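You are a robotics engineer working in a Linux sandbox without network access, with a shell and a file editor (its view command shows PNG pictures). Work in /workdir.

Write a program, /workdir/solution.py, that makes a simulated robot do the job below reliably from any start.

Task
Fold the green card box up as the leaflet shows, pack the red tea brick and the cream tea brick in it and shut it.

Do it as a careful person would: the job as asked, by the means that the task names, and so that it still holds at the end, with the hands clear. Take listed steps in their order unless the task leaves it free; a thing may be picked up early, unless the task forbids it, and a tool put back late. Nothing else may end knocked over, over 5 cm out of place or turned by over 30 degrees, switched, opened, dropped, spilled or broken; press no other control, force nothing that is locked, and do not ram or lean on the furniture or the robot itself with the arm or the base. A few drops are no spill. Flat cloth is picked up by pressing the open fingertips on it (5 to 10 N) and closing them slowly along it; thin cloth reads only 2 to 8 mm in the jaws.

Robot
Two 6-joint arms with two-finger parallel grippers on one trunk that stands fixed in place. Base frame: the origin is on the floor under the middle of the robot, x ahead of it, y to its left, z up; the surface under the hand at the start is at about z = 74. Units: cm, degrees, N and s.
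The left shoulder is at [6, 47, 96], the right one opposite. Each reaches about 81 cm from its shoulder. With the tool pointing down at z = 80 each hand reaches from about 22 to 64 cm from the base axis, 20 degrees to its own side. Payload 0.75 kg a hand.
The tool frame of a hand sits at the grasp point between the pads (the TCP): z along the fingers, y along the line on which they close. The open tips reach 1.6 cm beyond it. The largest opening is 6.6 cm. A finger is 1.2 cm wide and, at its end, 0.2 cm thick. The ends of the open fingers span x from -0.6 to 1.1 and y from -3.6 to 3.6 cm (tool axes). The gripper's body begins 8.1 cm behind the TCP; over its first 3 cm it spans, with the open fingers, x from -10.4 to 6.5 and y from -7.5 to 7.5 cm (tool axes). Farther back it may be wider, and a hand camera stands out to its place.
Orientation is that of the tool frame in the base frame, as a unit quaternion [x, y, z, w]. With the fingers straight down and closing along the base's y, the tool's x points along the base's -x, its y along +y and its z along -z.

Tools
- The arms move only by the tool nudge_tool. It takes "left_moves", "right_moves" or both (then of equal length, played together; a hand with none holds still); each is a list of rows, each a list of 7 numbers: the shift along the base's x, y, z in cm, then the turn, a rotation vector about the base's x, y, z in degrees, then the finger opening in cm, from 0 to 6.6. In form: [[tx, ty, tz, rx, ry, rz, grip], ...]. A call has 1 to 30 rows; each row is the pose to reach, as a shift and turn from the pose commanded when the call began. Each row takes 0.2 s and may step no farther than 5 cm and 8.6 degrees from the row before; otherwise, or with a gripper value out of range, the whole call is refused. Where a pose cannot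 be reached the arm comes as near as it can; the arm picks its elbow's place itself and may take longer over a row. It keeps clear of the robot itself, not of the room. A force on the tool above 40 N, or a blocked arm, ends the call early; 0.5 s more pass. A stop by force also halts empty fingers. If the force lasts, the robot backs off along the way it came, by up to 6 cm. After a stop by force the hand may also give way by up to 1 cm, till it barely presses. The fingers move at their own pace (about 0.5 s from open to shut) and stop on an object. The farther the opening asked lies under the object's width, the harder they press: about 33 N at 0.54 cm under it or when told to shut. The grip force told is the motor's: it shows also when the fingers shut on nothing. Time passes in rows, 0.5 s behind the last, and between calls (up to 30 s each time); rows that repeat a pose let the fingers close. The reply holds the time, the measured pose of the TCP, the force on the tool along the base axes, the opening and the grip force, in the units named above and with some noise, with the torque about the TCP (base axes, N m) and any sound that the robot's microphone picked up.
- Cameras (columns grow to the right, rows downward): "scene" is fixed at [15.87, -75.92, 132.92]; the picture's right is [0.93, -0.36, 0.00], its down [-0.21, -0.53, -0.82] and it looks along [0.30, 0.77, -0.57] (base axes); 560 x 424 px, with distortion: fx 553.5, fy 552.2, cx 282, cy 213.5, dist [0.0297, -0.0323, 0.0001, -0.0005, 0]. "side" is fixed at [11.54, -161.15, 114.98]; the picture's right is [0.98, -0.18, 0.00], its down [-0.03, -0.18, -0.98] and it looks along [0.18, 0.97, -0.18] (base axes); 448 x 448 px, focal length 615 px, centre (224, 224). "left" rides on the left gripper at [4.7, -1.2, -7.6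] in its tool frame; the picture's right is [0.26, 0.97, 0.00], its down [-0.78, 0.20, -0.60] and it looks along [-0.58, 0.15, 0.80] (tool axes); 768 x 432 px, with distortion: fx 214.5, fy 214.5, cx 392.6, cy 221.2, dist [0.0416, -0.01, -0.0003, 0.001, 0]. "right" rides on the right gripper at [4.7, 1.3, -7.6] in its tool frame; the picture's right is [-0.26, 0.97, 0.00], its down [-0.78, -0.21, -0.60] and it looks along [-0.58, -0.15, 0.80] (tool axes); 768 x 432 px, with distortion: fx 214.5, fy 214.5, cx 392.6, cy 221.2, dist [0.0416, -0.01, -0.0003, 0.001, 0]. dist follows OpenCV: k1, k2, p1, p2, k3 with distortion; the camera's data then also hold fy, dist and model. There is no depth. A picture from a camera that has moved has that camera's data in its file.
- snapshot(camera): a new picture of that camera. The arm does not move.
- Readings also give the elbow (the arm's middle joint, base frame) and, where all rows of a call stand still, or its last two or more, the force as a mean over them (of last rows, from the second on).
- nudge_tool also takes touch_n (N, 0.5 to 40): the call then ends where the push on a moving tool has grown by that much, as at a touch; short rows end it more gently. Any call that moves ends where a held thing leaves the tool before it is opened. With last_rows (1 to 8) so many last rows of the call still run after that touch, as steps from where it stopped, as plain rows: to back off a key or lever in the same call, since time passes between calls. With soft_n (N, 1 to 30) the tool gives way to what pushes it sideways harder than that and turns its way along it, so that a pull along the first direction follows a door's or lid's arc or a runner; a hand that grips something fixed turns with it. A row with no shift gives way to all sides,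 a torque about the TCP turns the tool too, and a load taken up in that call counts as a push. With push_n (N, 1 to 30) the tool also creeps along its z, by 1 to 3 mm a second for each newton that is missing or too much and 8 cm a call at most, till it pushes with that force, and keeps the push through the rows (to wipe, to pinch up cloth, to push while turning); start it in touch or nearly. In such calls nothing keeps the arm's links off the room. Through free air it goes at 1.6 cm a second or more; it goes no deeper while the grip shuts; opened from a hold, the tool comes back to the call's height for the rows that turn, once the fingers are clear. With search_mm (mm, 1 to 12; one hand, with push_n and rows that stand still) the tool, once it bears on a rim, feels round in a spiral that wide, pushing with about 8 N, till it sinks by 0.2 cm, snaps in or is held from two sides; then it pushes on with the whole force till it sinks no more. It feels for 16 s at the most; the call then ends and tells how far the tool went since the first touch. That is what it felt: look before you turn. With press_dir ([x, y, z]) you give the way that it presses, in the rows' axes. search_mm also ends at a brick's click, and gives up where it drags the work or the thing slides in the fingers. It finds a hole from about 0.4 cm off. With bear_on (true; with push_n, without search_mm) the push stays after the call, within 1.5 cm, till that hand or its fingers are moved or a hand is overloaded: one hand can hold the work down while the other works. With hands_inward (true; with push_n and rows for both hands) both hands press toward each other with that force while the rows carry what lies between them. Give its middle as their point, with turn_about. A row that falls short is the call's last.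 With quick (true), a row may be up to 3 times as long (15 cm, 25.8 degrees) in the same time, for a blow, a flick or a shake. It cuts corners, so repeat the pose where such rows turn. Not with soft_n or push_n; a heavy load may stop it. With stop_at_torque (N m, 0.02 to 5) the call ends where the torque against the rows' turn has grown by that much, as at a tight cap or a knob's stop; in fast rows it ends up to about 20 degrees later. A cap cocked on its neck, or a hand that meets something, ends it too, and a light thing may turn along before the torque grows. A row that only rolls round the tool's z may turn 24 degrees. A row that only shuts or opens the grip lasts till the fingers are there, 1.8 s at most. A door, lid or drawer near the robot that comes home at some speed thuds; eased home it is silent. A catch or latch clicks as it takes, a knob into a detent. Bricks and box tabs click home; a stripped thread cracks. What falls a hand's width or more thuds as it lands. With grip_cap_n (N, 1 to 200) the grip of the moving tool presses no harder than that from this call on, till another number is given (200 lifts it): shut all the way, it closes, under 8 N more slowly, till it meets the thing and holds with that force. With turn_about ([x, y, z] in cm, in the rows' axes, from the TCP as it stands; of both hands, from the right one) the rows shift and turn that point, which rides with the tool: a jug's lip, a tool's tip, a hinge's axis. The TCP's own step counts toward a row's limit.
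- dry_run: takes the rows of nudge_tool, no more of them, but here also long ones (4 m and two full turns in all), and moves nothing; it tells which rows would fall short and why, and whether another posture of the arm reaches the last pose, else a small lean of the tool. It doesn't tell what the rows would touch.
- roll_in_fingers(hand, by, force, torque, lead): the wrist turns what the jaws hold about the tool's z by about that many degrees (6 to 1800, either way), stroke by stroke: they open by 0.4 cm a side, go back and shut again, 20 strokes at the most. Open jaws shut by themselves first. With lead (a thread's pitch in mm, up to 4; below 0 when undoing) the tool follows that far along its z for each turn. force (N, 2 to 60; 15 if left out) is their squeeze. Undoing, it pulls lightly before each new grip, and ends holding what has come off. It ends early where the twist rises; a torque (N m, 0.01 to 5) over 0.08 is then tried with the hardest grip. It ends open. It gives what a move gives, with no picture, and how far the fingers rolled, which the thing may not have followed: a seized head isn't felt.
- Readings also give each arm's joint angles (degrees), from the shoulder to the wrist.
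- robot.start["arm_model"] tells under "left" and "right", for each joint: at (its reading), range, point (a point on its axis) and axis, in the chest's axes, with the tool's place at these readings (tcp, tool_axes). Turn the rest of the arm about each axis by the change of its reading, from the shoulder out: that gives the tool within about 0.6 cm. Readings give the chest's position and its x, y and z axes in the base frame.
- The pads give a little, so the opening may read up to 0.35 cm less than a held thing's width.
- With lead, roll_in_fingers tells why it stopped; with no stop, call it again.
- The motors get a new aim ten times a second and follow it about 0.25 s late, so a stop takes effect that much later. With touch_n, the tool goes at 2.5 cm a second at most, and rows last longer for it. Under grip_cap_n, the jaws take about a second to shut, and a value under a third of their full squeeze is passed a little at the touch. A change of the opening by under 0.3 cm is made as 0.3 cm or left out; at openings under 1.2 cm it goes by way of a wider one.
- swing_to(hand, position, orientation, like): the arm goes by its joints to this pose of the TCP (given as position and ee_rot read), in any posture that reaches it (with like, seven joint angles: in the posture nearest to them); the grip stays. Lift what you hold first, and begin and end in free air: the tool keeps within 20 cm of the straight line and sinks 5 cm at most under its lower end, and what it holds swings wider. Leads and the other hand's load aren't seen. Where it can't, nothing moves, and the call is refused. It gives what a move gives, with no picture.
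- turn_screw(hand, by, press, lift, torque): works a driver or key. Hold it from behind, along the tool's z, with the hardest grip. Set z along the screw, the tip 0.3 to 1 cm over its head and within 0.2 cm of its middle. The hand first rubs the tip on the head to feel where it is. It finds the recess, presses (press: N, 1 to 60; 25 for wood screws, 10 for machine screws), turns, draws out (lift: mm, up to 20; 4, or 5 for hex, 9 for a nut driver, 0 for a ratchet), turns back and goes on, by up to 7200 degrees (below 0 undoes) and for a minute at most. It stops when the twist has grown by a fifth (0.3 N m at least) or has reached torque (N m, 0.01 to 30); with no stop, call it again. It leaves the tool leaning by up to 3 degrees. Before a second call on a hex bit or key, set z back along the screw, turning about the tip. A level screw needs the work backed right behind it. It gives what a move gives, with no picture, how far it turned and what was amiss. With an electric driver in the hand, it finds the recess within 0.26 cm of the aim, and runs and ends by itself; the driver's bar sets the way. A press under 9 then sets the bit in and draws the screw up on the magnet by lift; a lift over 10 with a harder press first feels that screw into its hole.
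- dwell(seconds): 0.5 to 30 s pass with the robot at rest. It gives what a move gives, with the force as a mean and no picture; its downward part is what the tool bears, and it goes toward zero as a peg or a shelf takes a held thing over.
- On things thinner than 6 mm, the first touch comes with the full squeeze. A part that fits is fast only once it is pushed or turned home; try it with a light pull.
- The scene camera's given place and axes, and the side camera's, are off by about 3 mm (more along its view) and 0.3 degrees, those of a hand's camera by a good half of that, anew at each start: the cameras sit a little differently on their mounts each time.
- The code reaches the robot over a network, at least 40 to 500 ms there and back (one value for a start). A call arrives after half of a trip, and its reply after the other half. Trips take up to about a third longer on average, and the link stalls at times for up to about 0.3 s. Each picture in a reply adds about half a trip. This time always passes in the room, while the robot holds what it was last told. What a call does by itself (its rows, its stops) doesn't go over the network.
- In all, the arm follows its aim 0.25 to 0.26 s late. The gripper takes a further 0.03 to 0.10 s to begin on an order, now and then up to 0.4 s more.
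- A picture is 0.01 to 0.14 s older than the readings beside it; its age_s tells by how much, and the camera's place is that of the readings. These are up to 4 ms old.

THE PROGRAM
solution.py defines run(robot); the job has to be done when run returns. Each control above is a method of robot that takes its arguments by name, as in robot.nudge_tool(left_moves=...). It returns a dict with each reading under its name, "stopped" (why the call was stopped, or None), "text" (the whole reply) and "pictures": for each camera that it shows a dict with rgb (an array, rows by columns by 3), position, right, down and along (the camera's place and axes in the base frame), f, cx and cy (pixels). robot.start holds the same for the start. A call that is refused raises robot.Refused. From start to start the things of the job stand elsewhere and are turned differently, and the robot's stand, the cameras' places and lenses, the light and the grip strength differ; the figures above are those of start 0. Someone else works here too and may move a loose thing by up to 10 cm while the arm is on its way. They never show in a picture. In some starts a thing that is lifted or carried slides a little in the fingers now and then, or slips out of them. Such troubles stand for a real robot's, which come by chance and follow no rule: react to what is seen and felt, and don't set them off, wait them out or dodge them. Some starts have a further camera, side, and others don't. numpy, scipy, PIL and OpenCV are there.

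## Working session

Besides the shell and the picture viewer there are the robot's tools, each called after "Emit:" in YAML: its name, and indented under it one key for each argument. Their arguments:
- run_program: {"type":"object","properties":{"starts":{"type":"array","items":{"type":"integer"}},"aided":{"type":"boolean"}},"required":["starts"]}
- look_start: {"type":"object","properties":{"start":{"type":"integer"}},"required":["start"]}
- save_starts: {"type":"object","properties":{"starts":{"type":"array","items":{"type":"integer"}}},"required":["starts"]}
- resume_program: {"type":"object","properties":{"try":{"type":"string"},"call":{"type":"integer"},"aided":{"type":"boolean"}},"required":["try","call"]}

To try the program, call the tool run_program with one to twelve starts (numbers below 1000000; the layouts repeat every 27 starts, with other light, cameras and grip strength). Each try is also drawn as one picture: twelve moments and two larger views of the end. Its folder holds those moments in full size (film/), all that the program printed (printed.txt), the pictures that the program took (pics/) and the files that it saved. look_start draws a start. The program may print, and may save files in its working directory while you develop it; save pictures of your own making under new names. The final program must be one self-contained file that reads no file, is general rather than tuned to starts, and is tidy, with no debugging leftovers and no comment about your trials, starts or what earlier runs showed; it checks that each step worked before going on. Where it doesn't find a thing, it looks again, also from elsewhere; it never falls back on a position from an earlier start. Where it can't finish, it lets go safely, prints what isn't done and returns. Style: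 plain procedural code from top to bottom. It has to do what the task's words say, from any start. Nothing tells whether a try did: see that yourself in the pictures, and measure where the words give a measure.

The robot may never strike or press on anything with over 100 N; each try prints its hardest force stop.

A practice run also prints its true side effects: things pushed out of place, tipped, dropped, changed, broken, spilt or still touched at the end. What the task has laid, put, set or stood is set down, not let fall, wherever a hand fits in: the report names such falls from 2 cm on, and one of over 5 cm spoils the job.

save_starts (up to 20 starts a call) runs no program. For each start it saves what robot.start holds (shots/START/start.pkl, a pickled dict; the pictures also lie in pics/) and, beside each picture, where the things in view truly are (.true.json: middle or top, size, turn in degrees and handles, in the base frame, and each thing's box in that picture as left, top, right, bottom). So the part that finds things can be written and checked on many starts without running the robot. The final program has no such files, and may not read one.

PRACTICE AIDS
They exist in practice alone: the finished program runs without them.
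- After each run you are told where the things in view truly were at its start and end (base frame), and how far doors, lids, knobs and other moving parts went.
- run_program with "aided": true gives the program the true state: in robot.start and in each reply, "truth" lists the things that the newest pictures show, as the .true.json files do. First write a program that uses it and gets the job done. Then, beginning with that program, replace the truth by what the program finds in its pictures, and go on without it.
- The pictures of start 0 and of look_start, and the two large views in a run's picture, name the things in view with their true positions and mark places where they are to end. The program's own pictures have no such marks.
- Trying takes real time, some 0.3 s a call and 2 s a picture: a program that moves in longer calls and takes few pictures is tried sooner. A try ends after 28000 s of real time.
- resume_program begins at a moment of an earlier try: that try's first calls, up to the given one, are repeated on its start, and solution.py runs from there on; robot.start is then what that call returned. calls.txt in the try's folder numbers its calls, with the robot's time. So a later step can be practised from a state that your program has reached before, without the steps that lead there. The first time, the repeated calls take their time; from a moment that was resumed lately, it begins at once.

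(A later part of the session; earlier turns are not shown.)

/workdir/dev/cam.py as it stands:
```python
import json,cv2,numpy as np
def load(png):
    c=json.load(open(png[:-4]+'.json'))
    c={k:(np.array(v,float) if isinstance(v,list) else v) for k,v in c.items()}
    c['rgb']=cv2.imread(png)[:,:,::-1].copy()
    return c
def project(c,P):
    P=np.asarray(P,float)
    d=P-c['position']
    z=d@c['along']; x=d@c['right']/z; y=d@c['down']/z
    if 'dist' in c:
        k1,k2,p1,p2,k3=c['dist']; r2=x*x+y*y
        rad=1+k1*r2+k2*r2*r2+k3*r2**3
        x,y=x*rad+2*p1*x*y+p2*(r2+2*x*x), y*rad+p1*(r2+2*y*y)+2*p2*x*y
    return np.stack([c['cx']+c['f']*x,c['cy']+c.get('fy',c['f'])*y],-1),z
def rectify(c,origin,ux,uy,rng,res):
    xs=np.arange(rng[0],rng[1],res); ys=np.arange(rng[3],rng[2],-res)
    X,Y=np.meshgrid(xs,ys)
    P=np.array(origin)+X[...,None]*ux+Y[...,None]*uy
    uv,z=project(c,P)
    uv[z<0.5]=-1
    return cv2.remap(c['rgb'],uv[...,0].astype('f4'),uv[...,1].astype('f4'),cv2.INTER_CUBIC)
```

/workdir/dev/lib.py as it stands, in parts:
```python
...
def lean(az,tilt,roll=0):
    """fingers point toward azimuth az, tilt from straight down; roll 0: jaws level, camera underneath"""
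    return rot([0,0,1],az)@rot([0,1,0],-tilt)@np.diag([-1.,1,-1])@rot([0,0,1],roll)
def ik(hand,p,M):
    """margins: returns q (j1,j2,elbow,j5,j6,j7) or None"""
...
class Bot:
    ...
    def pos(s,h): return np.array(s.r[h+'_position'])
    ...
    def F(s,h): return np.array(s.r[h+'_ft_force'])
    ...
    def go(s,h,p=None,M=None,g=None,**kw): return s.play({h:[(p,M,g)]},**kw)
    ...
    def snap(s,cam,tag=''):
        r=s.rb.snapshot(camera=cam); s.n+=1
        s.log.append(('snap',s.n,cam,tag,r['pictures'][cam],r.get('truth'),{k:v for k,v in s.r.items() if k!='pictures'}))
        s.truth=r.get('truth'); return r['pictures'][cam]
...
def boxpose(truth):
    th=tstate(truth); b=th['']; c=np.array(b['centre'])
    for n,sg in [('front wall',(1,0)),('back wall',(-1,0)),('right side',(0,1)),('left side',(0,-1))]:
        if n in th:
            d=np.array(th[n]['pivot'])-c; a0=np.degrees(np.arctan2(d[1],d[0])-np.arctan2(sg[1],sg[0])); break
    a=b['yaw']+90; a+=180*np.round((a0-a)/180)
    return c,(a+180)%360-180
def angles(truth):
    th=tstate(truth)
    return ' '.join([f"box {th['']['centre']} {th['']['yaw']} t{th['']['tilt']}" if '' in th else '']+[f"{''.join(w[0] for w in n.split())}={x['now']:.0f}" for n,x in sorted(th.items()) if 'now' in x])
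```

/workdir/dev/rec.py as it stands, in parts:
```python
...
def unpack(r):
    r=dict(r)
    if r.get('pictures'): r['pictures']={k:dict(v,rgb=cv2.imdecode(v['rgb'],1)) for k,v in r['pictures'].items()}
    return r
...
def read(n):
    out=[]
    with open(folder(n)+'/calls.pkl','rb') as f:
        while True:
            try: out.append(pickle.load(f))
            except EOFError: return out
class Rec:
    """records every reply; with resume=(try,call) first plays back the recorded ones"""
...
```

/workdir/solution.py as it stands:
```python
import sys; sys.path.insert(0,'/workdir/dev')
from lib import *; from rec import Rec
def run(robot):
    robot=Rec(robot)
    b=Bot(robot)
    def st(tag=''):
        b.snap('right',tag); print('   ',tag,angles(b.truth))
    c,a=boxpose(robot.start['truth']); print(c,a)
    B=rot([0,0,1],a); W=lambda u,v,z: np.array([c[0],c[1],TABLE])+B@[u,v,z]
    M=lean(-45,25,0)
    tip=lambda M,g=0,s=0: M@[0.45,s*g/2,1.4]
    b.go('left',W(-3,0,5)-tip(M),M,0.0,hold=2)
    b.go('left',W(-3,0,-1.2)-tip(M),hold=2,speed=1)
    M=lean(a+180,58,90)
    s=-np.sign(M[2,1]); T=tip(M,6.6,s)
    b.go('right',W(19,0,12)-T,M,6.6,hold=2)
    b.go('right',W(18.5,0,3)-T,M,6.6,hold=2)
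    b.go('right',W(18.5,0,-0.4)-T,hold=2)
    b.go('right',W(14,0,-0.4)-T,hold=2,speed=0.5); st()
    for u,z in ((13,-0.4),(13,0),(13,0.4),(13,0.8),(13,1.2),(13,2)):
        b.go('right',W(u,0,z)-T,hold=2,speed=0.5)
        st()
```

Emit:
run_program:
  starts: [22]
  aided: true

```text
start 22: the program ran to its end; ended at 23 s after 19 calls; force stops 0; side effects: brick box is still touched; brick box inner is still touched; picture: runs/008_start22/film.png
truly, at the start (base frame, cm): green card box middle [45.1, 0.4, 74.1], turned 15.0 degrees; tea brick middle [37.4, -23.5, 74.8], turned 120.0 degrees; green card box inside top [45.1, 0.5, 74.3], turned 15.0 degrees; tea brick middle [65.0, -18.9, 74.8], turned -94.0 degrees; green card box inner wall middle [48.7, -12.9, 74.1], turned to 0.0 degrees (shut 90.0, open 0.0); green card box left back ear middle [33.5, 6.5, 74.1], turned to 0.0 degrees (shut 90.0, open 0.0); green card box wall top middle [48.1, -10.6, 74.1], turned to -0.0 degrees (shut 90.0, open 0.0); green card box left front ear middle [38.1, -10.9, 74.1], turned to -0.0 degrees (shut 90.0, open 0.0); green card box back wall middle [42.8, 9.1, 74.1], turned to -0.0 degrees (shut 90.0, open 0.0); green card box left side middle [35.8, -2.1, 74.1], turned to 0.0 degrees (shut 90.0, open 0.0); green card box left lid wing middle [32.1, 15.2, 74.1], turned to 0.0 degrees (shut 90.0, open 0.0); green card box front wall middle [47.5, -8.3, 74.1], turned to -0.0 degrees (shut 90.0, open 0.0); green card box lid middle [40.6, 17.2, 74.1], turned to 0.0 degrees (shut 90.0, open 0.0); green card box right front ear middle [56.9, -5.9, 74.1], turned to -0.0 degrees (shut 90.0, open 0.0); green card box right back ear middle [52.2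, 11.5, 74.1], turned to 0.0 degrees (shut 90.0, open 0.0); green card box lid flap middle [38.6, 24.9, 74.1], turned to 0.0 degrees (shut 90.0, open 0.0)
truly, at the end (base frame, cm): green card box middle [45.6, -0.1, 74.1], turned 15.0 degrees; tea brick middle [37.4, -23.5, 74.8], turned 120.0 degrees; green card box inside top [45.6, 0.1, 74.3], turned 15.0 degrees; tea brick middle [65.0, -18.9, 74.8], turned -94.0 degrees; green card box inner wall middle [49.2, -13.3, 74.6], turned to 2.3 degrees (shut 90.0, open 0.0); green card box back wall middle [43.3, 8.6, 74.2], turned to 0.0 degrees (shut 90.0, open 0.0); green card box wall top middle [48.6, -11.1, 74.3], turned to 2.6 degrees (shut 90.0, open 0.0); green card box front wall middle [48.0, -8.8, 74.2], turned to 1.9 degrees (shut 90.0, open 0.0); green card box left side middle [36.2, -2.6, 74.2], turned to 0.0 degrees (shut 90.0, open 0.0); green card box left back ear middle [34.0, 6.0, 74.2], turned to 0.0 degrees (shut 90.0, open 0.0); green card box right side middle [55.0, 2.4, 74.2], turned to 0.0 degrees (shut 90.0, open 0.0); green card box right front ear middle [57.4, -6.4, 74.2], turned to 0.0 degrees (shut 90.0, open 0.0); green card box right back ear middle [52.7, 11.0, 74.2], turned to 0.0 degrees (shut 90.0, open 0.0); green card box left front ear middle [38.6, -11.4, 74.2], turned to 0.0 degrees (shut 90.0, open 0.0); green card box lid middle [41.1, 16.7, 74.2], turned to -0.0 degrees (shut 90.0, open 0.0); green card box left lid wing middle [32.6, 14.7, 74.2], turned to 0.0 degrees (shut 90.0, open 0.0)
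truly, parts that move: green card box inner wall turns from 90 (shut) to 0 (open) degrees: 0 at the start, 0 to 2.3 on the way, 2.3 at the end; green card box left back ear turns from 90 (shut) to 0 (open) degrees: 0 at the start, 0 to 0 on the way, 0 at the end; green card box wall top turns from 90 (shut) to 0 (open) degrees: -0 at the start, -0 to 2.6 on the way, 2.6 at the end; green card box left front ear turns from 90 (shut) to 0 (open) degrees: -0 at the start, -0 to -0 on the way, 0 at the end; green card box back wall turns from 90 (shut) to 0 (open) degrees: -0 at the start, -0 to -0 on the way, 0 at the end; green card box left side turns from 90 (shut) to 0 (open) degrees: 0 at the start, 0 to 0 on the way, 0 at the end; green card box left lid wing turns from 90 (shut) to 0 (open) degrees: 0 at the start, 0 to 0 on the way, 0 at the end; green card box front wall turns from 90 (shut) to 0 (open) degrees: -0 at the start, -0 to 1.9 on the way, 1.9 at the end
[45.1  0.4 74.1] -75.0
#1 l aim [44.19  3.43 80.46] off [-0.41  0.3   0.63] rot [-0.9  1.  -0.3] F [ 1.1 -0.8  1.7] g 0.0 25.6  
#2 l aim [44.19  3.43 74.26] off [-0.09 -0.07  1.83] rot [-1.8  0.  -0.7] F [-6.3  7.7 17.1] g 0.0 26.1  
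#3 r aim [ 50.31 -17.29  89.54] off [-0.38  0.02 -0.19] rot [-0.2  0.7 -0.9] F [-5.5 -0.5  1.5] g 6.6 0.0  
#4 r aim [ 50.18 -16.81  80.54] off [-0.33 -0.2   0.1 ] rot [-0.1  0.7 -1.2] F [-4.2 -1.4  1.7] g 6.6 0.1  
#5 r aim [ 50.18 -16.81  77.14] off [-0.55 -0.26  0.24] rot [ 0.1  0.9 -0.9] F [-6.3 -2.7  5.6] g 6.57 0.0  
#6 r aim [ 49.01 -12.46  77.14] off [ 1.24 -1.99  0.23] rot [ 0.2 -0.2 -3.2] F [-2.8 -7.7  5.5] g 6.59 0.1  
     box [45.6, -0.1, 74.1] 15.0 t0 bw=0 fw=0 iw=-0 lbe=0 lfe=0 llw=0 ls=0 l=-0 rbe=0 rfe=0 rs=0 wt=-0
#8 r aim [ 48.75 -11.5   77.14] off [ 1.94 -2.8   0.22] rot [-0.2 -0.4 -4.3] F [ -2.5 -10.5   5.8] g 6.6 0.0  
     box [45.6, -0.1, 74.1] 15.0 t0 bw=0 fw=0 iw=0 lbe=0 lfe=0 llw=0 ls=0 l=-0 rbe=0 rfe=0 rs=0 wt=-0
#10 r aim [ 48.75 -11.5   77.54] off [ 1.94 -2.79 -0.18] rot [-0.2 -0.4 -4.3] F [ 3.8 -7.8  2.2] g 6.6 0.1  
     box [45.6, -0.1, 74.1] 15.0 t0 bw=0 fw=0 iw=0 lbe=0 lfe=0 llw=0 ls=0 l=-0 rbe=0 rfe=0 rs=0 wt=0
#12 r aim [ 48.75 -11.5   77.94] off [ 1.89 -2.83 -0.56] rot [-0.3 -0.  -4.4] F [ 3.9 -7.9  0.8] g 6.6 0.1  
     box [45.6, -0.1, 74.1] 15.0 t0 bw=0 fw=0 iw=0 lbe=0 lfe=0 llw=0 ls=0 l=-0 rbe=0 rfe=0 rs=0 wt=0
#14 r aim [ 48.75 -11.5   78.34] off [ 1.8  -2.85 -0.97] rot [-0.5  0.3 -4.3] F [ 4.5 -6.7 -0.5] g 6.6 0.0  
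     box [45.6, -0.1, 74.1] 15.0 t0 bw=0 fw=0 iw=0 lbe=0 lfe=0 llw=0 ls=0 l=-0 rbe=0 rfe=0 rs=0 wt=0
#16 r aim [ 48.75 -11.5   78.74] off [ 1.74 -2.84 -1.37] rot [-0.6  0.4 -4.2] F [ 6.4 -6.7 -3.1] g 6.6 0.0  
     box [45.6, -0.1, 74.1] 15.0 t0 bw=0 fw=0 iw=0 lbe=0 lfe=0 llw=0 ls=0 l=-0 rbe=0 rfe=0 rs=0 wt=0
#18 r aim [ 48.75 -11.5   79.54] off [ 1.73 -2.79 -1.44] rot [-0.8  0.5 -4.2] F [ 7.5 -6.9 -3.4] g 6.6 0.4  
     box [45.6, -0.1, 74.1] 15.0 t0 bw=0 fw=2 iw=2 lbe=0 lfe=0 llw=0 ls=0 l=-0 rbe=0 rfe=0 rs=0 wt=2
```

```bash
cd /workdir; sed -i 's/robot=Rec(robot)/robot=Rec(robot,(8,19))/' solution.py; cat >> solution.py <<'E'
    for u,z in ((13,3),(12.5,4),(12,5),(11,6),(10,6.5)):
        b.go('right',W(u,0,z)-T,hold=2,speed=0.5)
        st()
    b.go('right',W(19,0,6.5)-T,hold=2,speed=0.5); st('released')
    robot.dwell(seconds=10); b.n+=1; st('10 s')
    b.go('right',W(19,0,1.5)-T,hold=2,speed=1); st()
    for u,z in ((12,1.5),(9,2.5),(7,3),(5,3)):
        b.go('right',W(u,0,z)-T,hold=2,speed=0.5); st()
        b.go('right',W(u+5,0,z)-T,hold=2,speed=1); st('released')
E
```

```text
(no output)
```

Emit:
resume_program:
  try: "runs/008_start22"
  call: 19
  aided: true

```text
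start 22: the program ran to its end; ended at 74 s after 32 calls; force stops 0; side effects: brick box is still touched; picture: runs/009_start22/film.png
truly, at the start (base frame, cm): green card box middle [45.1, 0.4, 74.1], turned 15.0 degrees; tea brick middle [37.4, -23.5, 74.8], turned 120.0 degrees; green card box inside top [45.1, 0.5, 74.3], turned 15.0 degrees; tea brick middle [65.0, -18.9, 74.8], turned -94.0 degrees; green card box inner wall middle [48.7, -12.9, 74.1], turned to 0.0 degrees (shut 90.0, open 0.0); green card box left back ear middle [33.5, 6.5, 74.1], turned to 0.0 degrees (shut 90.0, open 0.0); green card box wall top middle [48.1, -10.6, 74.1], turned to -0.0 degrees (shut 90.0, open 0.0); green card box left front ear middle [38.1, -10.9, 74.1], turned to -0.0 degrees (shut 90.0, open 0.0); green card box back wall middle [42.8, 9.1, 74.1], turned to -0.0 degrees (shut 90.0, open 0.0); green card box left side middle [35.8, -2.1, 74.1], turned to 0.0 degrees (shut 90.0, open 0.0); green card box left lid wing middle [32.1, 15.2, 74.1], turned to 0.0 degrees (shut 90.0, open 0.0); green card box front wall middle [47.5, -8.3, 74.1], turned to -0.0 degrees (shut 90.0, open 0.0); green card box lid middle [40.6, 17.2, 74.1], turned to 0.0 degrees (shut 90.0, open 0.0); green card box right front ear middle [56.9, -5.9, 74.1], turned to -0.0 degrees (shut 90.0, open 0.0); green card box right back ear middle [52.2, 11.5, 74.1], turned to 0.0 degrees (shut 90.0, open 0.0); green card box lid flap middle [38.6, 24.9, 74.1], turned to 0.0 degrees (shut 90.0, open 0.0)
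truly, at the end (base frame, cm): green card box middle [45.8, -0.2, 74.1], turned 15.0 degrees; tea brick middle [37.4, -23.5, 74.8], turned 120.0 degrees; green card box inside top [45.7, -0.1, 74.3], turned 15.0 degrees; tea brick middle [65.0, -18.9, 74.8], turned -94.0 degrees; green card box front wall middle [48.1, -8.9, 74.2], turned to 1.3 degrees (shut 90.0, open 0.0); green card box back wall middle [43.5, 8.4, 74.2], turned to 0.0 degrees (shut 90.0, open 0.0); green card box wall top middle [48.7, -11.2, 74.3], turned to 2.4 degrees (shut 90.0, open 0.0); green card box inner wall middle [49.3, -13.5, 74.4], turned to -1.3 degrees (shut 90.0, open 0.0); green card box left side middle [36.4, -2.7, 74.2], turned to 0.0 degrees (shut 90.0, open 0.0); green card box left back ear middle [34.1, 5.9, 74.2], turned to 0.0 degrees (shut 90.0, open 0.0); green card box right side middle [55.2, 2.2, 74.2], turned to 0.0 degrees (shut 90.0, open 0.0); green card box left front ear middle [38.7, -11.5, 74.2], turned to 0.0 degrees (shut 90.0, open 0.0); green card box right front ear middle [57.5, -6.6, 74.2], turned to 0.0 degrees (shut 90.0, open 0.0); green card box right back ear middle [52.9, 10.8, 74.2], turned to 0.0 degrees (shut 90.0, open 0.0); green card box lid middle [41.3, 16.6, 74.2], turned to -0.0 degrees (shut 90.0, open 0.0); green card box left lid wing middle [32.8, 14.6, 74.2], turned to 0.0 degrees (shut 90.0, open 0.0)
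truly, parts that move: green card box inner wall turns from 90 (shut) to 0 (open) degrees: 0 at the start, -1.3 to 13.2 on the way, -1.3 at the end; green card box left back ear turns from 90 (shut) to 0 (open) degrees: 0 at the start, 0 to 0 on the way, 0 at the end; green card box wall top turns from 90 (shut) to 0 (open) degrees: -0 at the start, -0 to 14.6 on the way, 2.4 at the end; green card box left front ear turns from 90 (shut) to 0 (open) degrees: -0 at the start, -0 to -0 on the way, 0 at the end; green card box back wall turns from 90 (shut) to 0 (open) degrees: -0 at the start, -0 to -0 on the way, 0 at the end; green card box left side turns from 90 (shut) to 0 (open) degrees: 0 at the start, 0 to 0 on the way, 0 at the end; green card box left lid wing turns from 90 (shut) to 0 (open) degrees: 0 at the start, 0 to 0 on the way, 0 at the end; green card box front wall turns from 90 (shut) to 0 (open) degrees: -0 at the start, -0 to 16.1 on the way, 1.3 at the end
e=0 lfe=0 llw=0 ls=0 l=-0 rbe=0 rfe=0 rs=0 wt=2
#28 r aim [47.98 -8.6  84.04] off [-0.44 -0.53 -1.44] rot [-0.8  1.7 -1. ] F [-0.5 -1.1 -1.1] g 6.6 0.0  
     box [45.7, -0.1, 74.1] 15.0 t0 bw=0 fw=1 iw=-1 lbe=0 lfe=0 llw=0 ls=0 l=-0 rbe=0 rfe=0 rs=0 wt=2
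#30 r aim [ 50.31 -17.29  84.04] off [-0.3   0.07 -0.99] rot [-0.4  1.7 -1. ] F [ 5.4  1.9 -2.2] g 6.6 0.1  
    released box [45.7, -0.1, 74.1] 15.0 t0 bw=0 fw=1 iw=-1 lbe=0 lfe=0 llw=0 ls=0 l=-0 rbe=0 rfe=0 rs=0 wt=2
    10 s box [45.7, -0.2, 74.1] 15.0 t0 bw=0 fw=1 iw=-1 lbe=0 lfe=0 llw=0 ls=0 l=-0 rbe=0 rfe=0 rs=0 wt=2
#34 r aim [ 50.31 -17.29  79.04] off [-0.53 -0.09  0.05] rot [-0.2  0.8 -0.9] F [-3.9 -1.2  1.6] g 6.6 0.0  
     box [45.7, -0.2, 74.1] 15.0 t0 bw=0 fw=1 iw=-1 lbe=0 lfe=0 llw=0 ls=0 l=-0 rbe=0 rfe=0 rs=0 wt=2
#36 r aim [ 48.5  -10.53  79.04] off [-0.14 -0.32 -0.15] rot [-0.3  0.3 -0.7] F [-4.8 -2.8  2.5] g 6.6 0.1  
     box [45.7, -0.2, 74.1] 15.0 t0 bw=0 fw=1 iw=-1 lbe=0 lfe=0 llw=0 ls=0 l=-0 rbe=0 rfe=0 rs=0 wt=2
#38 r aim [ 49.79 -15.36  79.04] off [-0.13 -0.02 -0.43] rot [-0.1  0.9 -1.1] F [ 1.7  0.8 -0.1] g 6.6 0.1  
    released box [45.7, -0.2, 74.1] 15.0 t0 bw=0 fw=1 iw=-1 lbe=0 lfe=0 llw=0 ls=0 l=-0 rbe=0 rfe=0 rs=0 wt=2
#40 r aim [47.72 -7.63 80.04] off [-0.33 -0.48 -0.73] rot [-0.5  0.9 -0.8] F [-3.1 -2.4  1. ] g 6.6 0.0  
     box [45.8, -0.2, 74.1] 15.0 t0 bw=0 fw=1 iw=-1 lbe=0 lfe=0 llw=0 ls=0 l=-0 rbe=0 rfe=0 rs=0 wt=2
#42 r aim [ 49.01 -12.46  80.04] off [-0.36 -0.13 -1.23] rot [-0.5  1.6 -1.1] F [ 5.7  2.5 -3.3] g 6.6 0.1  
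    released box [45.8, -0.2, 74.1] 15.0 t0 bw=0 fw=1 iw=-1 lbe=0 lfe=0 llw=0 ls=0 l=-0 rbe=0 rfe=0 rs=0 wt=2
#44 r aim [47.2  -5.7  80.54] off [-0.3  -0.36 -0.46] rot [-0.5  0.6 -0.8] F [-4.  -2.2  1.5] g 6.6 0.1  
     box [45.8, -0.2, 74.1] 15.0 t0 bw=0 fw=1 iw=-1 lbe=0 lfe=0 llw=0 ls=0 l=-0 rbe=0 rfe=0 rs=0 wt=2
#46 r aim [ 48.5  -10.53  80.54] off [-0.49 -0.14 -1.13] rot [-0.6  1.5 -1.1] F [ 5.4  2.3 -3.8] g 6.6 0.1  
    released box [45.8, -0.2, 74.1] 15.0 t0 bw=0 fw=1 iw=-1 lbe=0 lfe=0 llw=0 ls=0 l=-0 rbe=0 rfe=0 rs=0 wt=2
#48 r aim [46.68 -3.77 80.54] off [-0.22 -0.53 -0.06] rot [-0.3  0.3 -0.9] F [-5.8 -3.6  2.1] g 6.6 0.2  
     box [45.8, -0.2, 74.1] 15.0 t0 bw=0 fw=1 iw=-1 lbe=0 lfe=0 llw=0 ls=0 l=-0 rbe=0 rfe=0 rs=0 wt=2
#50 r aim [47.98 -8.6  80.54] off [-0.44  0.05 -1.03] rot [-0.6  1.5 -1.1] F [ 4.3  2.5 -3.2] g 6.6 0.0  
    released box [45.8, -0.2, 74.1] 15.0 t0 bw=0 fw=1 iw=-1 lbe=0 lfe=0 llw=0 ls=0 l=-0 rbe=0 rfe=0 rs=0 wt=2
```

```bash
cd /workdir; head -9 runs/009_start22/printed.txt | cut -c1-200
```

```text
     box [45.6, -0.1, 74.1] 15.0 t0 bw=0 fw=2 iw=2 lbe=0 lfe=0 llw=0 ls=0 l=-0 rbe=0 rfe=0 rs=0 wt=2
#20 r aim [ 48.75 -11.5   80.54] off [ 1.63 -2.58 -1.19] rot [-0.6  0.3 -4. ] F [ 7.3 -5.3 -2. ] g 6.6 0.0  
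     box [45.6, -0.1, 74.1] 15.0 t0 bw=0 fw=6 iw=6 lbe=0 lfe=0 llw=0 ls=0 l=-0 rbe=0 rfe=0 rs=0 wt=7
#22 r aim [ 48.62 -11.02  81.54] off [ 1.65 -2.6  -1.07] rot [-0.6  0.4 -4. ] F [ 6.6 -5.  -1.3] g 6.6 0.0  
     box [45.6, -0.1, 74.1] 15.0 t0 bw=0 fw=10 iw=11 lbe=0 lfe=0 llw=0 ls=0 l=-0 rbe=0 rfe=0 rs=0 wt=12
#24 r aim [ 48.5  -10.53  82.54] off [ 1.61 -2.48 -0.93] rot [-0.4  0.4 -3.9] F [ 7.2 -5.2 -1.3] g 6.6 0.2  
     box [45.6, -0.1, 74.1] 15.0 t0 bw=0 fw=16 iw=13 lbe=0 lfe=0 llw=0 ls=0 l=-0 rbe=0 rfe=0 rs=0 wt=15
#26 r aim [48.24 -9.57 83.54] off [-0.66 -0.07 -1.19] rot [-0.5  1.3 -0.7] F [-0.5 -0.5 -1.6] g 6.6 0.1  
     box [45.6, -0.1, 74.1] 15.0 t0 bw=0 fw=1 iw=-1 lbe=0 lfe=0 llw=0 ls=0 l=-0 rbe=0 rfe=0 rs=0 wt=2
```

```bash
cd /workdir; python3 - <<'E'
s=open('solution.py').read()
s=s[:s.index("    for u,z in ((13,3)")]
s=s.replace("print('   ',tag,angles(b.truth))","print('   ',tag,'tip',np.round(B.T@(b.pos('right')+T-W(0,0,0)),1),'F',np.round(B.T@b.F('right'),1),' '.join(x for x in angles(b.truth).split() if x[:2] in ('fw','wt','iw')))")
s+='''    Q=dict(hold=2,say=False)
    for u,z in ((12.5,3),(11.5,4),(10,5),(9,5.3)):
        b.go('right',W(u,0,z)-T,speed=0.5,**Q)
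        st()
    b.go('right',W(19,0,5)-T,speed=0.7,**Q); st('released')
    b.go('right',W(18,0,-0.2)-T,speed=1,**Q)
    b.go('right',W(12,0,-0.2)-T,speed=1,**Q); st()
    for u,z in ((10,3),(8,3),(7,3),(6,3),(5,3),(4,3)):
        b.go('right',W(u,0,z)-T,speed=0.5,**Q); st()
        b.go('right',W(u+6,0,z-1)-T,speed=1,**Q); st('released')
    robot.dwell(seconds=20); b.n+=1; st('20 s')
'''
open('solution.py','w').write(s)
E
```

```text
(no output)
```

Emit:
resume_program:
  try: "runs/008_start22"
  call: 19
  aided: true

```text
start 22: the program ran to its end; ended at 98 s after 39 calls; force stops 0; side effects: brick box is still touched; brick box roll is still touched; brick box inner is still touched; picture: runs/010_start22/film.png
truly, at the start (base frame, cm): green card box middle [45.1, 0.4, 74.1], turned 15.0 degrees; tea brick middle [37.4, -23.5, 74.8], turned 120.0 degrees; green card box inside top [45.1, 0.5, 74.3], turned 15.0 degrees; tea brick middle [65.0, -18.9, 74.8], turned -94.0 degrees; green card box inner wall middle [48.7, -12.9, 74.1], turned to 0.0 degrees (shut 90.0, open 0.0); green card box left back ear middle [33.5, 6.5, 74.1], turned to 0.0 degrees (shut 90.0, open 0.0); green card box wall top middle [48.1, -10.6, 74.1], turned to -0.0 degrees (shut 90.0, open 0.0); green card box left front ear middle [38.1, -10.9, 74.1], turned to -0.0 degrees (shut 90.0, open 0.0); green card box back wall middle [42.8, 9.1, 74.1], turned to -0.0 degrees (shut 90.0, open 0.0); green card box left side middle [35.8, -2.1, 74.1], turned to 0.0 degrees (shut 90.0, open 0.0); green card box left lid wing middle [32.1, 15.2, 74.1], turned to 0.0 degrees (shut 90.0, open 0.0); green card box front wall middle [47.5, -8.3, 74.1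], turned to -0.0 degrees (shut 90.0, open 0.0); green card box lid middle [40.6, 17.2, 74.1], turned to 0.0 degrees (shut 90.0, open 0.0); green card box right front ear middle [56.9, -5.9, 74.1], turned to -0.0 degrees (shut 90.0, open 0.0); green card box right back ear middle [52.2, 11.5, 74.1], turned to 0.0 degrees (shut 90.0, open 0.0); green card box lid flap middle [38.6, 24.9, 74.1], turned to 0.0 degrees (shut 90.0, open 0.0)
truly, at the end (base frame, cm): green card box middle [46.9, 2.2, 74.1], turned 26.0 degrees; tea brick middle [37.4, -23.5, 74.8], turned 120.0 degrees; green card box inside top [46.8, 2.3, 74.3], turned 26.0 degrees; tea brick middle [65.0, -18.9, 74.8], turned -94.0 degrees; green card box inner wall middle [52.4, -9.1, 77.6], turned to 1.5 degrees (shut 90.0, open 0.0); green card box wall top middle [51.7, -7.7, 75.8], turned to 25.6 degrees (shut 90.0, open 0.0); green card box front wall middle [50.7, -5.8, 74.9], turned to 20.4 degrees (shut 90.0, open 0.0); green card box back wall middle [42.9, 10.3, 74.2], turned to 0.0 degrees (shut 90.0, open 0.0); green card box left front ear middle [42.1, -10.3, 74.2], turned to 0.0 degrees (shut 90.0, open 0.0); green card box left side middle [38.1, -2.1, 74.2], turned to 0.0 degrees (shut 90.0, open 0.0); green card box right side middle [55.6, 6.4, 74.2], turned to 0.0 degrees (shut 90.0, open 0.0); green card box left back ear middle [34.3, 6.0, 74.2], turned to 0.6 degrees (shut 90.0, open 0.0); green card box right back ear middle [51.7, 14.4, 74.2], turned to 0.6 degrees (shut 90.0, open 0.0); green card box right front ear middle [59.6, -1.8, 74.2], turned to 0.0 degrees (shut 90.0, open 0.0); green card box lid middle [39.2, 17.9, 74.2], turned to -0.0 degrees (shut 90.0, open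 0.0); green card box left lid wing middle [31.3, 14.3, 74.2], turned to 0.0 degrees (shut 90.0, open 0.0)
truly, parts that move: green card box inner wall turns from 90 (shut) to 0 (open) degrees: 0 at the start, -0.6 to 14 on the way, 1.5 at the end; green card box left back ear turns from 90 (shut) to 0 (open) degrees: 0 at the start, 0 to 0.6 on the way, 0.6 at the end; green card box wall top turns from 90 (shut) to 0 (open) degrees: -0 at the start, -0 to 34.6 on the way, 25.6 at the end; green card box left front ear turns from 90 (shut) to 0 (open) degrees: -0 at the start, -0 to -0 on the way, 0 at the end; green card box back wall turns from 90 (shut) to 0 (open) degrees: -0 at the start, -0 to 0.1 on the way, 0 at the end; green card box left side turns from 90 (shut) to 0 (open) degrees: 0 at the start, 0 to 0 on the way, 0 at the end; green card box left lid wing turns from 90 (shut) to 0 (open) degrees: 0 at the start, 0 to 0 on the way, 0 at the end; green card box front wall turns from 90 (shut) to 0 (open) degrees: -0 at the start, -0 to 45.7 on the way, 20.4 at the end
     tip [16.1  0.9  0.6] F [ 8.6  5.5 -3.4] fw=2 iw=2 wt=2
     tip [15.9  1.   1.7] F [ 8.7  4.7 -1.5] fw=5 iw=7 wt=8
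     tip [15.3  1.1  2.9] F [9.4 1.5 0.5] fw=7 iw=14 wt=15
     tip [ 9.9 -0.6  4.3] F [ 0.5 -3.1 -0.3] fw=-0 iw=-1 wt=24
     tip [ 9.4 -0.6  4.3] F [-0.5 -2.9 -0.1] fw=-0 iw=-1 wt=24
    released tip [18.9 -0.3  4. ] F [-0.2  2.8 -2.9] fw=-0 iw=-1 wt=24
     tip [12.4 -0.4 -0.2] F [ 0.9 -5.2  3.1] fw=1 iw=-0 wt=24
     tip [11.5 -0.5  0.6] F [ 4.2  0.  -6.6] fw=14 iw=-0 wt=24
    released tip [15.9 -0.2  1. ] F [-0.3  5.  -2.3] fw=1 iw=1 wt=24
     tip [11.7  0.8  1.6] F [11.5 -5.4  1.3] fw=20 iw=2 wt=30
    released tip [14.  -0.4  1.1] F [-0.9  5.1 -2.8] fw=7 iw=2 wt=25
     tip [11.2  1.3  2. ] F [13.  -5.1  2.2] fw=25 iw=2 wt=31
    released tip [12.8 -0.3  1.4] F [-1.   3.3 -1.3] fw=10 iw=2 wt=25
     tip [10.8  1.5  2.1] F [14.3 -5.4  3.8] fw=28 iw=2 wt=32
    released tip [12.  -0.3  1.4] F [ 0.4  3.6 -1.7] fw=15 iw=2 wt=26
     tip [9.9 2.1 2.9] F [14.8 -7.   7.6] fw=38 iw=2 wt=33
    released tip [11.1 -0.1  1.7] F [-0.6  3.4 -0.4] fw=21 iw=2 wt=26
     tip [8.9 2.4 3.3] F [15.9 -8.2 10. ] fw=46 iw=2 wt=35
    released tip [10.7  0.1  1.6] F [0.3 4.8 0.3] fw=21 iw=2 wt=26
    20 s tip [10.7  0.1  1.6] F [0.3 4.8 0.3] fw=20 iw=2 wt=26
```

```bash
cd /workdir
cat > solution.py <<'E'
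import sys; sys.path.insert(0,'/workdir/dev')
from lib import *; from rec import Rec
def run(robot):
    robot=Rec(robot)
    b=Bot(robot)
    c,a=boxpose(robot.start['truth'])
    rng=np.random.default_rng(int(c[0]*10))
    for h,sg in (('left',1),('right',-1)):
        o='right' if h=='left' else 'left'
        b.go(o,[38,-sg*32,98],lean(sg*30,10),say=False)
        n=0
        while n<22:
            p=np.array([rng.uniform(36,54),sg*rng.uniform(-5,14),rng.uniform(82,90)])
            M=lean(-sg*rng.uniform(10,110),rng.uniform(0,50),rng.uniform(-110,110))
            q=ik(h,p,M)
            if q is None or q[1]>66 or q[2]<22 or abs(q[4])<15 or q[4]>110 or abs(q[3])>100 or abs(q[5])>150: continue
            cam=p+M@[4.7,0,-7.6]; al=M@[-0.58,0,0.8]
            if al[2]>-0.55: continue
            hit=cam+al*(74-cam[2])/al[2]
            if np.linalg.norm(hit[:2]-c[:2])>12 or (p+M@[-10.4,0,-12])[0]>64: continue
            b.go(h,p,M,hold=2,say=False); b.snap(h); n+=1
        if h=='left': b.go(h,[38,32,98],lean(-30,10),say=False)
E
```

```text
(no output)
```

Emit:
run_program:
  starts: [22,15]
  aided: true

```text
start 22: the program ran to its end; ended at 149 s after 91 calls; force stops 0; side effects: none; picture: runs/011_start22/film.png
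truly, at the start (base frame, cm): green card box middle [45.1, 0.4, 74.1], turned 15.0 degrees; tea brick middle [37.4, -23.5, 74.8], turned 120.0 degrees; green card box inside top [45.1, 0.5, 74.3], turned 15.0 degrees; tea brick middle [65.0, -18.9, 74.8], turned -94.0 degrees; green card box inner wall middle [48.7, -12.9, 74.1], turned to 0.0 degrees (shut 90.0, open 0.0); green card box left back ear middle [33.5, 6.5, 74.1], turned to 0.0 degrees (shut 90.0, open 0.0); green card box wall top middle [48.1, -10.6, 74.1], turned to -0.0 degrees (shut 90.0, open 0.0); green card box left front ear middle [38.1, -10.9, 74.1], turned to -0.0 degrees (shut 90.0, open 0.0); green card box back wall middle [42.8, 9.1, 74.1], turned to -0.0 degrees (shut 90.0, open 0.0); green card box left side middle [35.8, -2.1, 74.1], turned to 0.0 degrees (shut 90.0, open 0.0); green card box left lid wing middle [32.1, 15.2, 74.1], turned to 0.0 degrees (shut 90.0, open 0.0); green card box front wall middle [47.5, -8.3, 74.1], turned to -0.0 degrees (shut 90.0, open 0.0); green card box lid middle [40.6, 17.2, 74.1], turned to 0.0 degrees (shut 90.0, open 0.0); green card box right front ear middle [56.9, -5.9, 74.1], turned to -0.0 degrees (shut 90.0, open 0.0); green card box right back ear middle [52.2, 11.5, 74.1], turned to 0.0 degrees (shut 90.0, open 0.0); green card box lid flap middle [38.6, 24.9, 74.1], turned to 0.0 degrees (shut 90.0, open 0.0)
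truly, at the end (base frame, cm): green card box middle [45.1, 0.4, 74.1], turned 15.0 degrees; tea brick middle [37.4, -23.5, 74.8], turned 120.0 degrees; green card box inside top [45.1, 0.5, 74.3], turned 15.0 degrees; tea brick middle [65.0, -18.9, 74.8], turned -94.0 degrees; green card box inner wall middle [48.7, -12.9, 74.1], turned to 0.0 degrees (shut 90.0, open 0.0); green card box wall top middle [48.1, -10.6, 74.1], turned to -0.0 degrees (shut 90.0, open 0.0); green card box front wall middle [47.5, -8.3, 74.1], turned to -0.0 degrees (shut 90.0, open 0.0); green card box left front ear middle [38.1, -10.9, 74.1], turned to -0.0 degrees (shut 90.0, open 0.0); green card box right front ear middle [56.9, -5.9, 74.1], turned to -0.0 degrees (shut 90.0, open 0.0); green card box left side middle [35.8, -2.1, 74.1], turned to 0.0 degrees (shut 90.0, open 0.0); green card box right side middle [54.5, 2.9, 74.1], turned to 0.0 degrees (shut 90.0, open 0.0); green card box lid flap middle [38.6, 24.9, 74.1], turned to 0.0 degrees (shut 90.0, open 0.0); green card box back wall middle [42.8, 9.1, 74.1], turned to -0.0 degrees (shut 90.0, open 0.0); green card box left back ear middle [33.5, 6.5, 74.1], turned to 0.0 degrees (shut 90.0, open 0.0); green card box lid middle [40.6, 17.2, 74.1], turned to 0.0 degrees (shut 90.0, open 0.0); green card box right back ear middle [52.2, 11.5, 74.1], turned to 0.0 degrees (shut 90.0, open 0.0)
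truly, parts that move: green card box inner wall turns from 90 (shut) to 0 (open) degrees: 0 at the start, 0 to 0 on the way, 0 at the end; green card box left back ear turns from 90 (shut) to 0 (open) degrees: 0 at the start, 0 to 0 on the way, 0 at the end; green card box wall top turns from 90 (shut) to 0 (open) degrees: -0 at the start, -0 to -0 on the way, -0 at the end; green card box left front ear turns from 90 (shut) to 0 (open) degrees: -0 at the start, -0 to -0 on the way, -0 at the end; green card box back wall turns from 90 (shut) to 0 (open) degrees: -0 at the start, -0 to -0 on the way, -0 at the end; green card box left side turns from 90 (shut) to 0 (open) degrees: 0 at the start, 0 to 0 on the way, 0 at the end; green card box left lid wing turns from 90 (shut) to 0 (open) degrees: 0 at the start, 0 to 0 on the way, 0 at the end; green card box front wall turns from 90 (shut) to 0 (open) degrees: -0 at the start, -0 to -0 on the way, -0 at the end

start 15: the program ran to its end; ended at 154 s after 91 calls; force stops 0; side effects: none; picture: runs/011_start15/film.png
truly, at the start (base frame, cm): green card box middle [44.3, 1.5, 74.1], turned -8.0 degrees; tea brick middle [42.3, -27.4, 74.8], turned -71.0 degrees; green card box inside top [44.3, 1.7, 74.3], turned -8.0 degrees; tea brick middle [58.2, -27.2, 74.8], turned -93.0 degrees; green card box left side middle [34.6, 2.8, 74.1], turned to 0.0 degrees (shut 90.0, open 0.0); green card box left back ear middle [35.9, 11.6, 74.1], turned to 0.0 degrees (shut 90.0, open 0.0); green card box back wall middle [45.5, 10.4, 74.1], turned to -0.0 degrees (shut 90.0, open 0.0); green card box left front ear middle [33.4, -6.2, 74.1], turned to -0.0 degrees (shut 90.0, open 0.0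); green card box left lid wing middle [38.0, 20.2, 74.1], turned to 0.0 degrees (shut 90.0, open 0.0); green card box front wall middle [43.0, -7.4, 74.1], turned to -0.0 degrees (shut 90.0, open 0.0); green card box lid middle [46.6, 18.7, 74.1], turned to 0.0 degrees (shut 90.0, open 0.0); green card box wall top middle [42.7, -9.8, 74.1], turned to -0.0 degrees (shut 90.0, open 0.0); green card box right side middle [53.9, 0.2, 74.1], turned to 0.0 degrees (shut 90.0, open 0.0); green card box inner wall middle [42.4, -12.1, 74.1], turned to 0.0 degrees (shut 90.0, open 0.0); green card box right back ear middle [55.1, 9.0, 74.1], turned to 0.0 degrees (shut 90.0, open 0.0); green card box right lid wing middle [55.3, 17.8, 74.1], turned to 0.0 degrees (shut 90.0, open 0.0)
truly, at the end (base frame, cm): green card box middle [44.3, 1.5, 74.1], turned -8.0 degrees; tea brick middle [42.3, -27.4, 74.8], turned -71.0 degrees; green card box inside top [44.3, 1.7, 74.3], turned -8.0 degrees; tea brick middle [58.2, -27.2, 74.8], turned -93.0 degrees; green card box left front ear middle [33.4, -6.2, 74.1], turned to -0.0 degrees (shut 90.0, open 0.0); green card box wall top middle [42.7, -9.8, 74.1], turned to -0.0 degrees (shut 90.0, open 0.0); green card box front wall middle [43.0, -7.4, 74.1], turned to -0.0 degrees (shut 90.0, open 0.0); green card box inner wall middle [42.4, -12.1, 74.1], turned to 0.0 degrees (shut 90.0, open 0.0); green card box left side middle [34.6, 2.8, 74.1], turned to 0.0 degrees (shut 90.0, open 0.0); green card box right front ear middle [52.6, -8.9, 74.1], turned to -0.0 degrees (shut 90.0, open 0.0); green card box left back ear middle [35.9, 11.6, 74.1], turned to 0.0 degrees (shut 90.0, open 0.0); green card box right side middle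 [53.9, 0.2, 74.1], turned to 0.0 degrees (shut 90.0, open 0.0); green card box back wall middle [45.5, 10.4, 74.1], turned to -0.0 degrees (shut 90.0, open 0.0); green card box lid flap middle [47.7, 26.7, 74.1], turned to 0.0 degrees (shut 90.0, open 0.0); green card box left lid wing middle [38.0, 20.2, 74.1], turned to 0.0 degrees (shut 90.0, open 0.0); green card box right back ear middle [55.1, 9.0, 74.1], turned to 0.0 degrees (shut 90.0, open 0.0)
truly, parts that move: green card box left side turns from 90 (shut) to 0 (open) degrees: 0 at the start, 0 to 0 on the way, 0 at the end; green card box left back ear turns from 90 (shut) to 0 (open) degrees: 0 at the start, 0 to 0 on the way, 0 at the end; green card box back wall turns from 90 (shut) to 0 (open) degrees: -0 at the start, -0 to -0 on the way, -0 at the end; green card box left front ear turns from 90 (shut) to 0 (open) degrees: -0 at the start, -0 to -0 on the way, -0 at the end; green card box left lid wing turns from 90 (shut) to 0 (open) degrees: 0 at the start, 0 to 0 on the way, 0 at the end; green card box front wall turns from 90 (shut) to 0 (open) degrees: -0 at the start, -0 to -0 on the way, -0 at the end; green card box lid turns from 90 (shut) to 0 (open) degrees: 0 at the start, 0 to 0 on the way, 0 at the end; green card box wall top turns from 90 (shut) to 0 (open) degrees: -0 at the start, -0 to -0 on the way, -0 at the end
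```

```bash
cd /workdir; sed -i "s|def folder(n): .*|def folder(n):\n    n=str(n).split('_'); return sorted(glob.glob(f'/workdir/runs/{int(n[0]):03d}_start'+(n[1] if n[1:] else '*')))[0]|" dev/rec.py
python3 - <<'E'
import sys; sys.path.insert(0,'/workdir/dev')
from rec import *
a=unpack(read(8)[19][2])['pictures']['right']['rgb'][:,:,::-1]
b=unpack(read('11_15')[7][2])['pictures']['left']['rgb'][:,:,::-1]
c=unpack(read(10)[-1][2])['pictures']['right']['rgb'][::-1,::-1,::-1]
cv2.imwrite('v.png',np.vstack([cv2.resize(a[::-1,::-1][130:330,280:664],None,fx=4,fy=4,interpolation=cv2.INTER_CUBIC),np.hstack([b,c])]))
E
```

```text
(no output)
```

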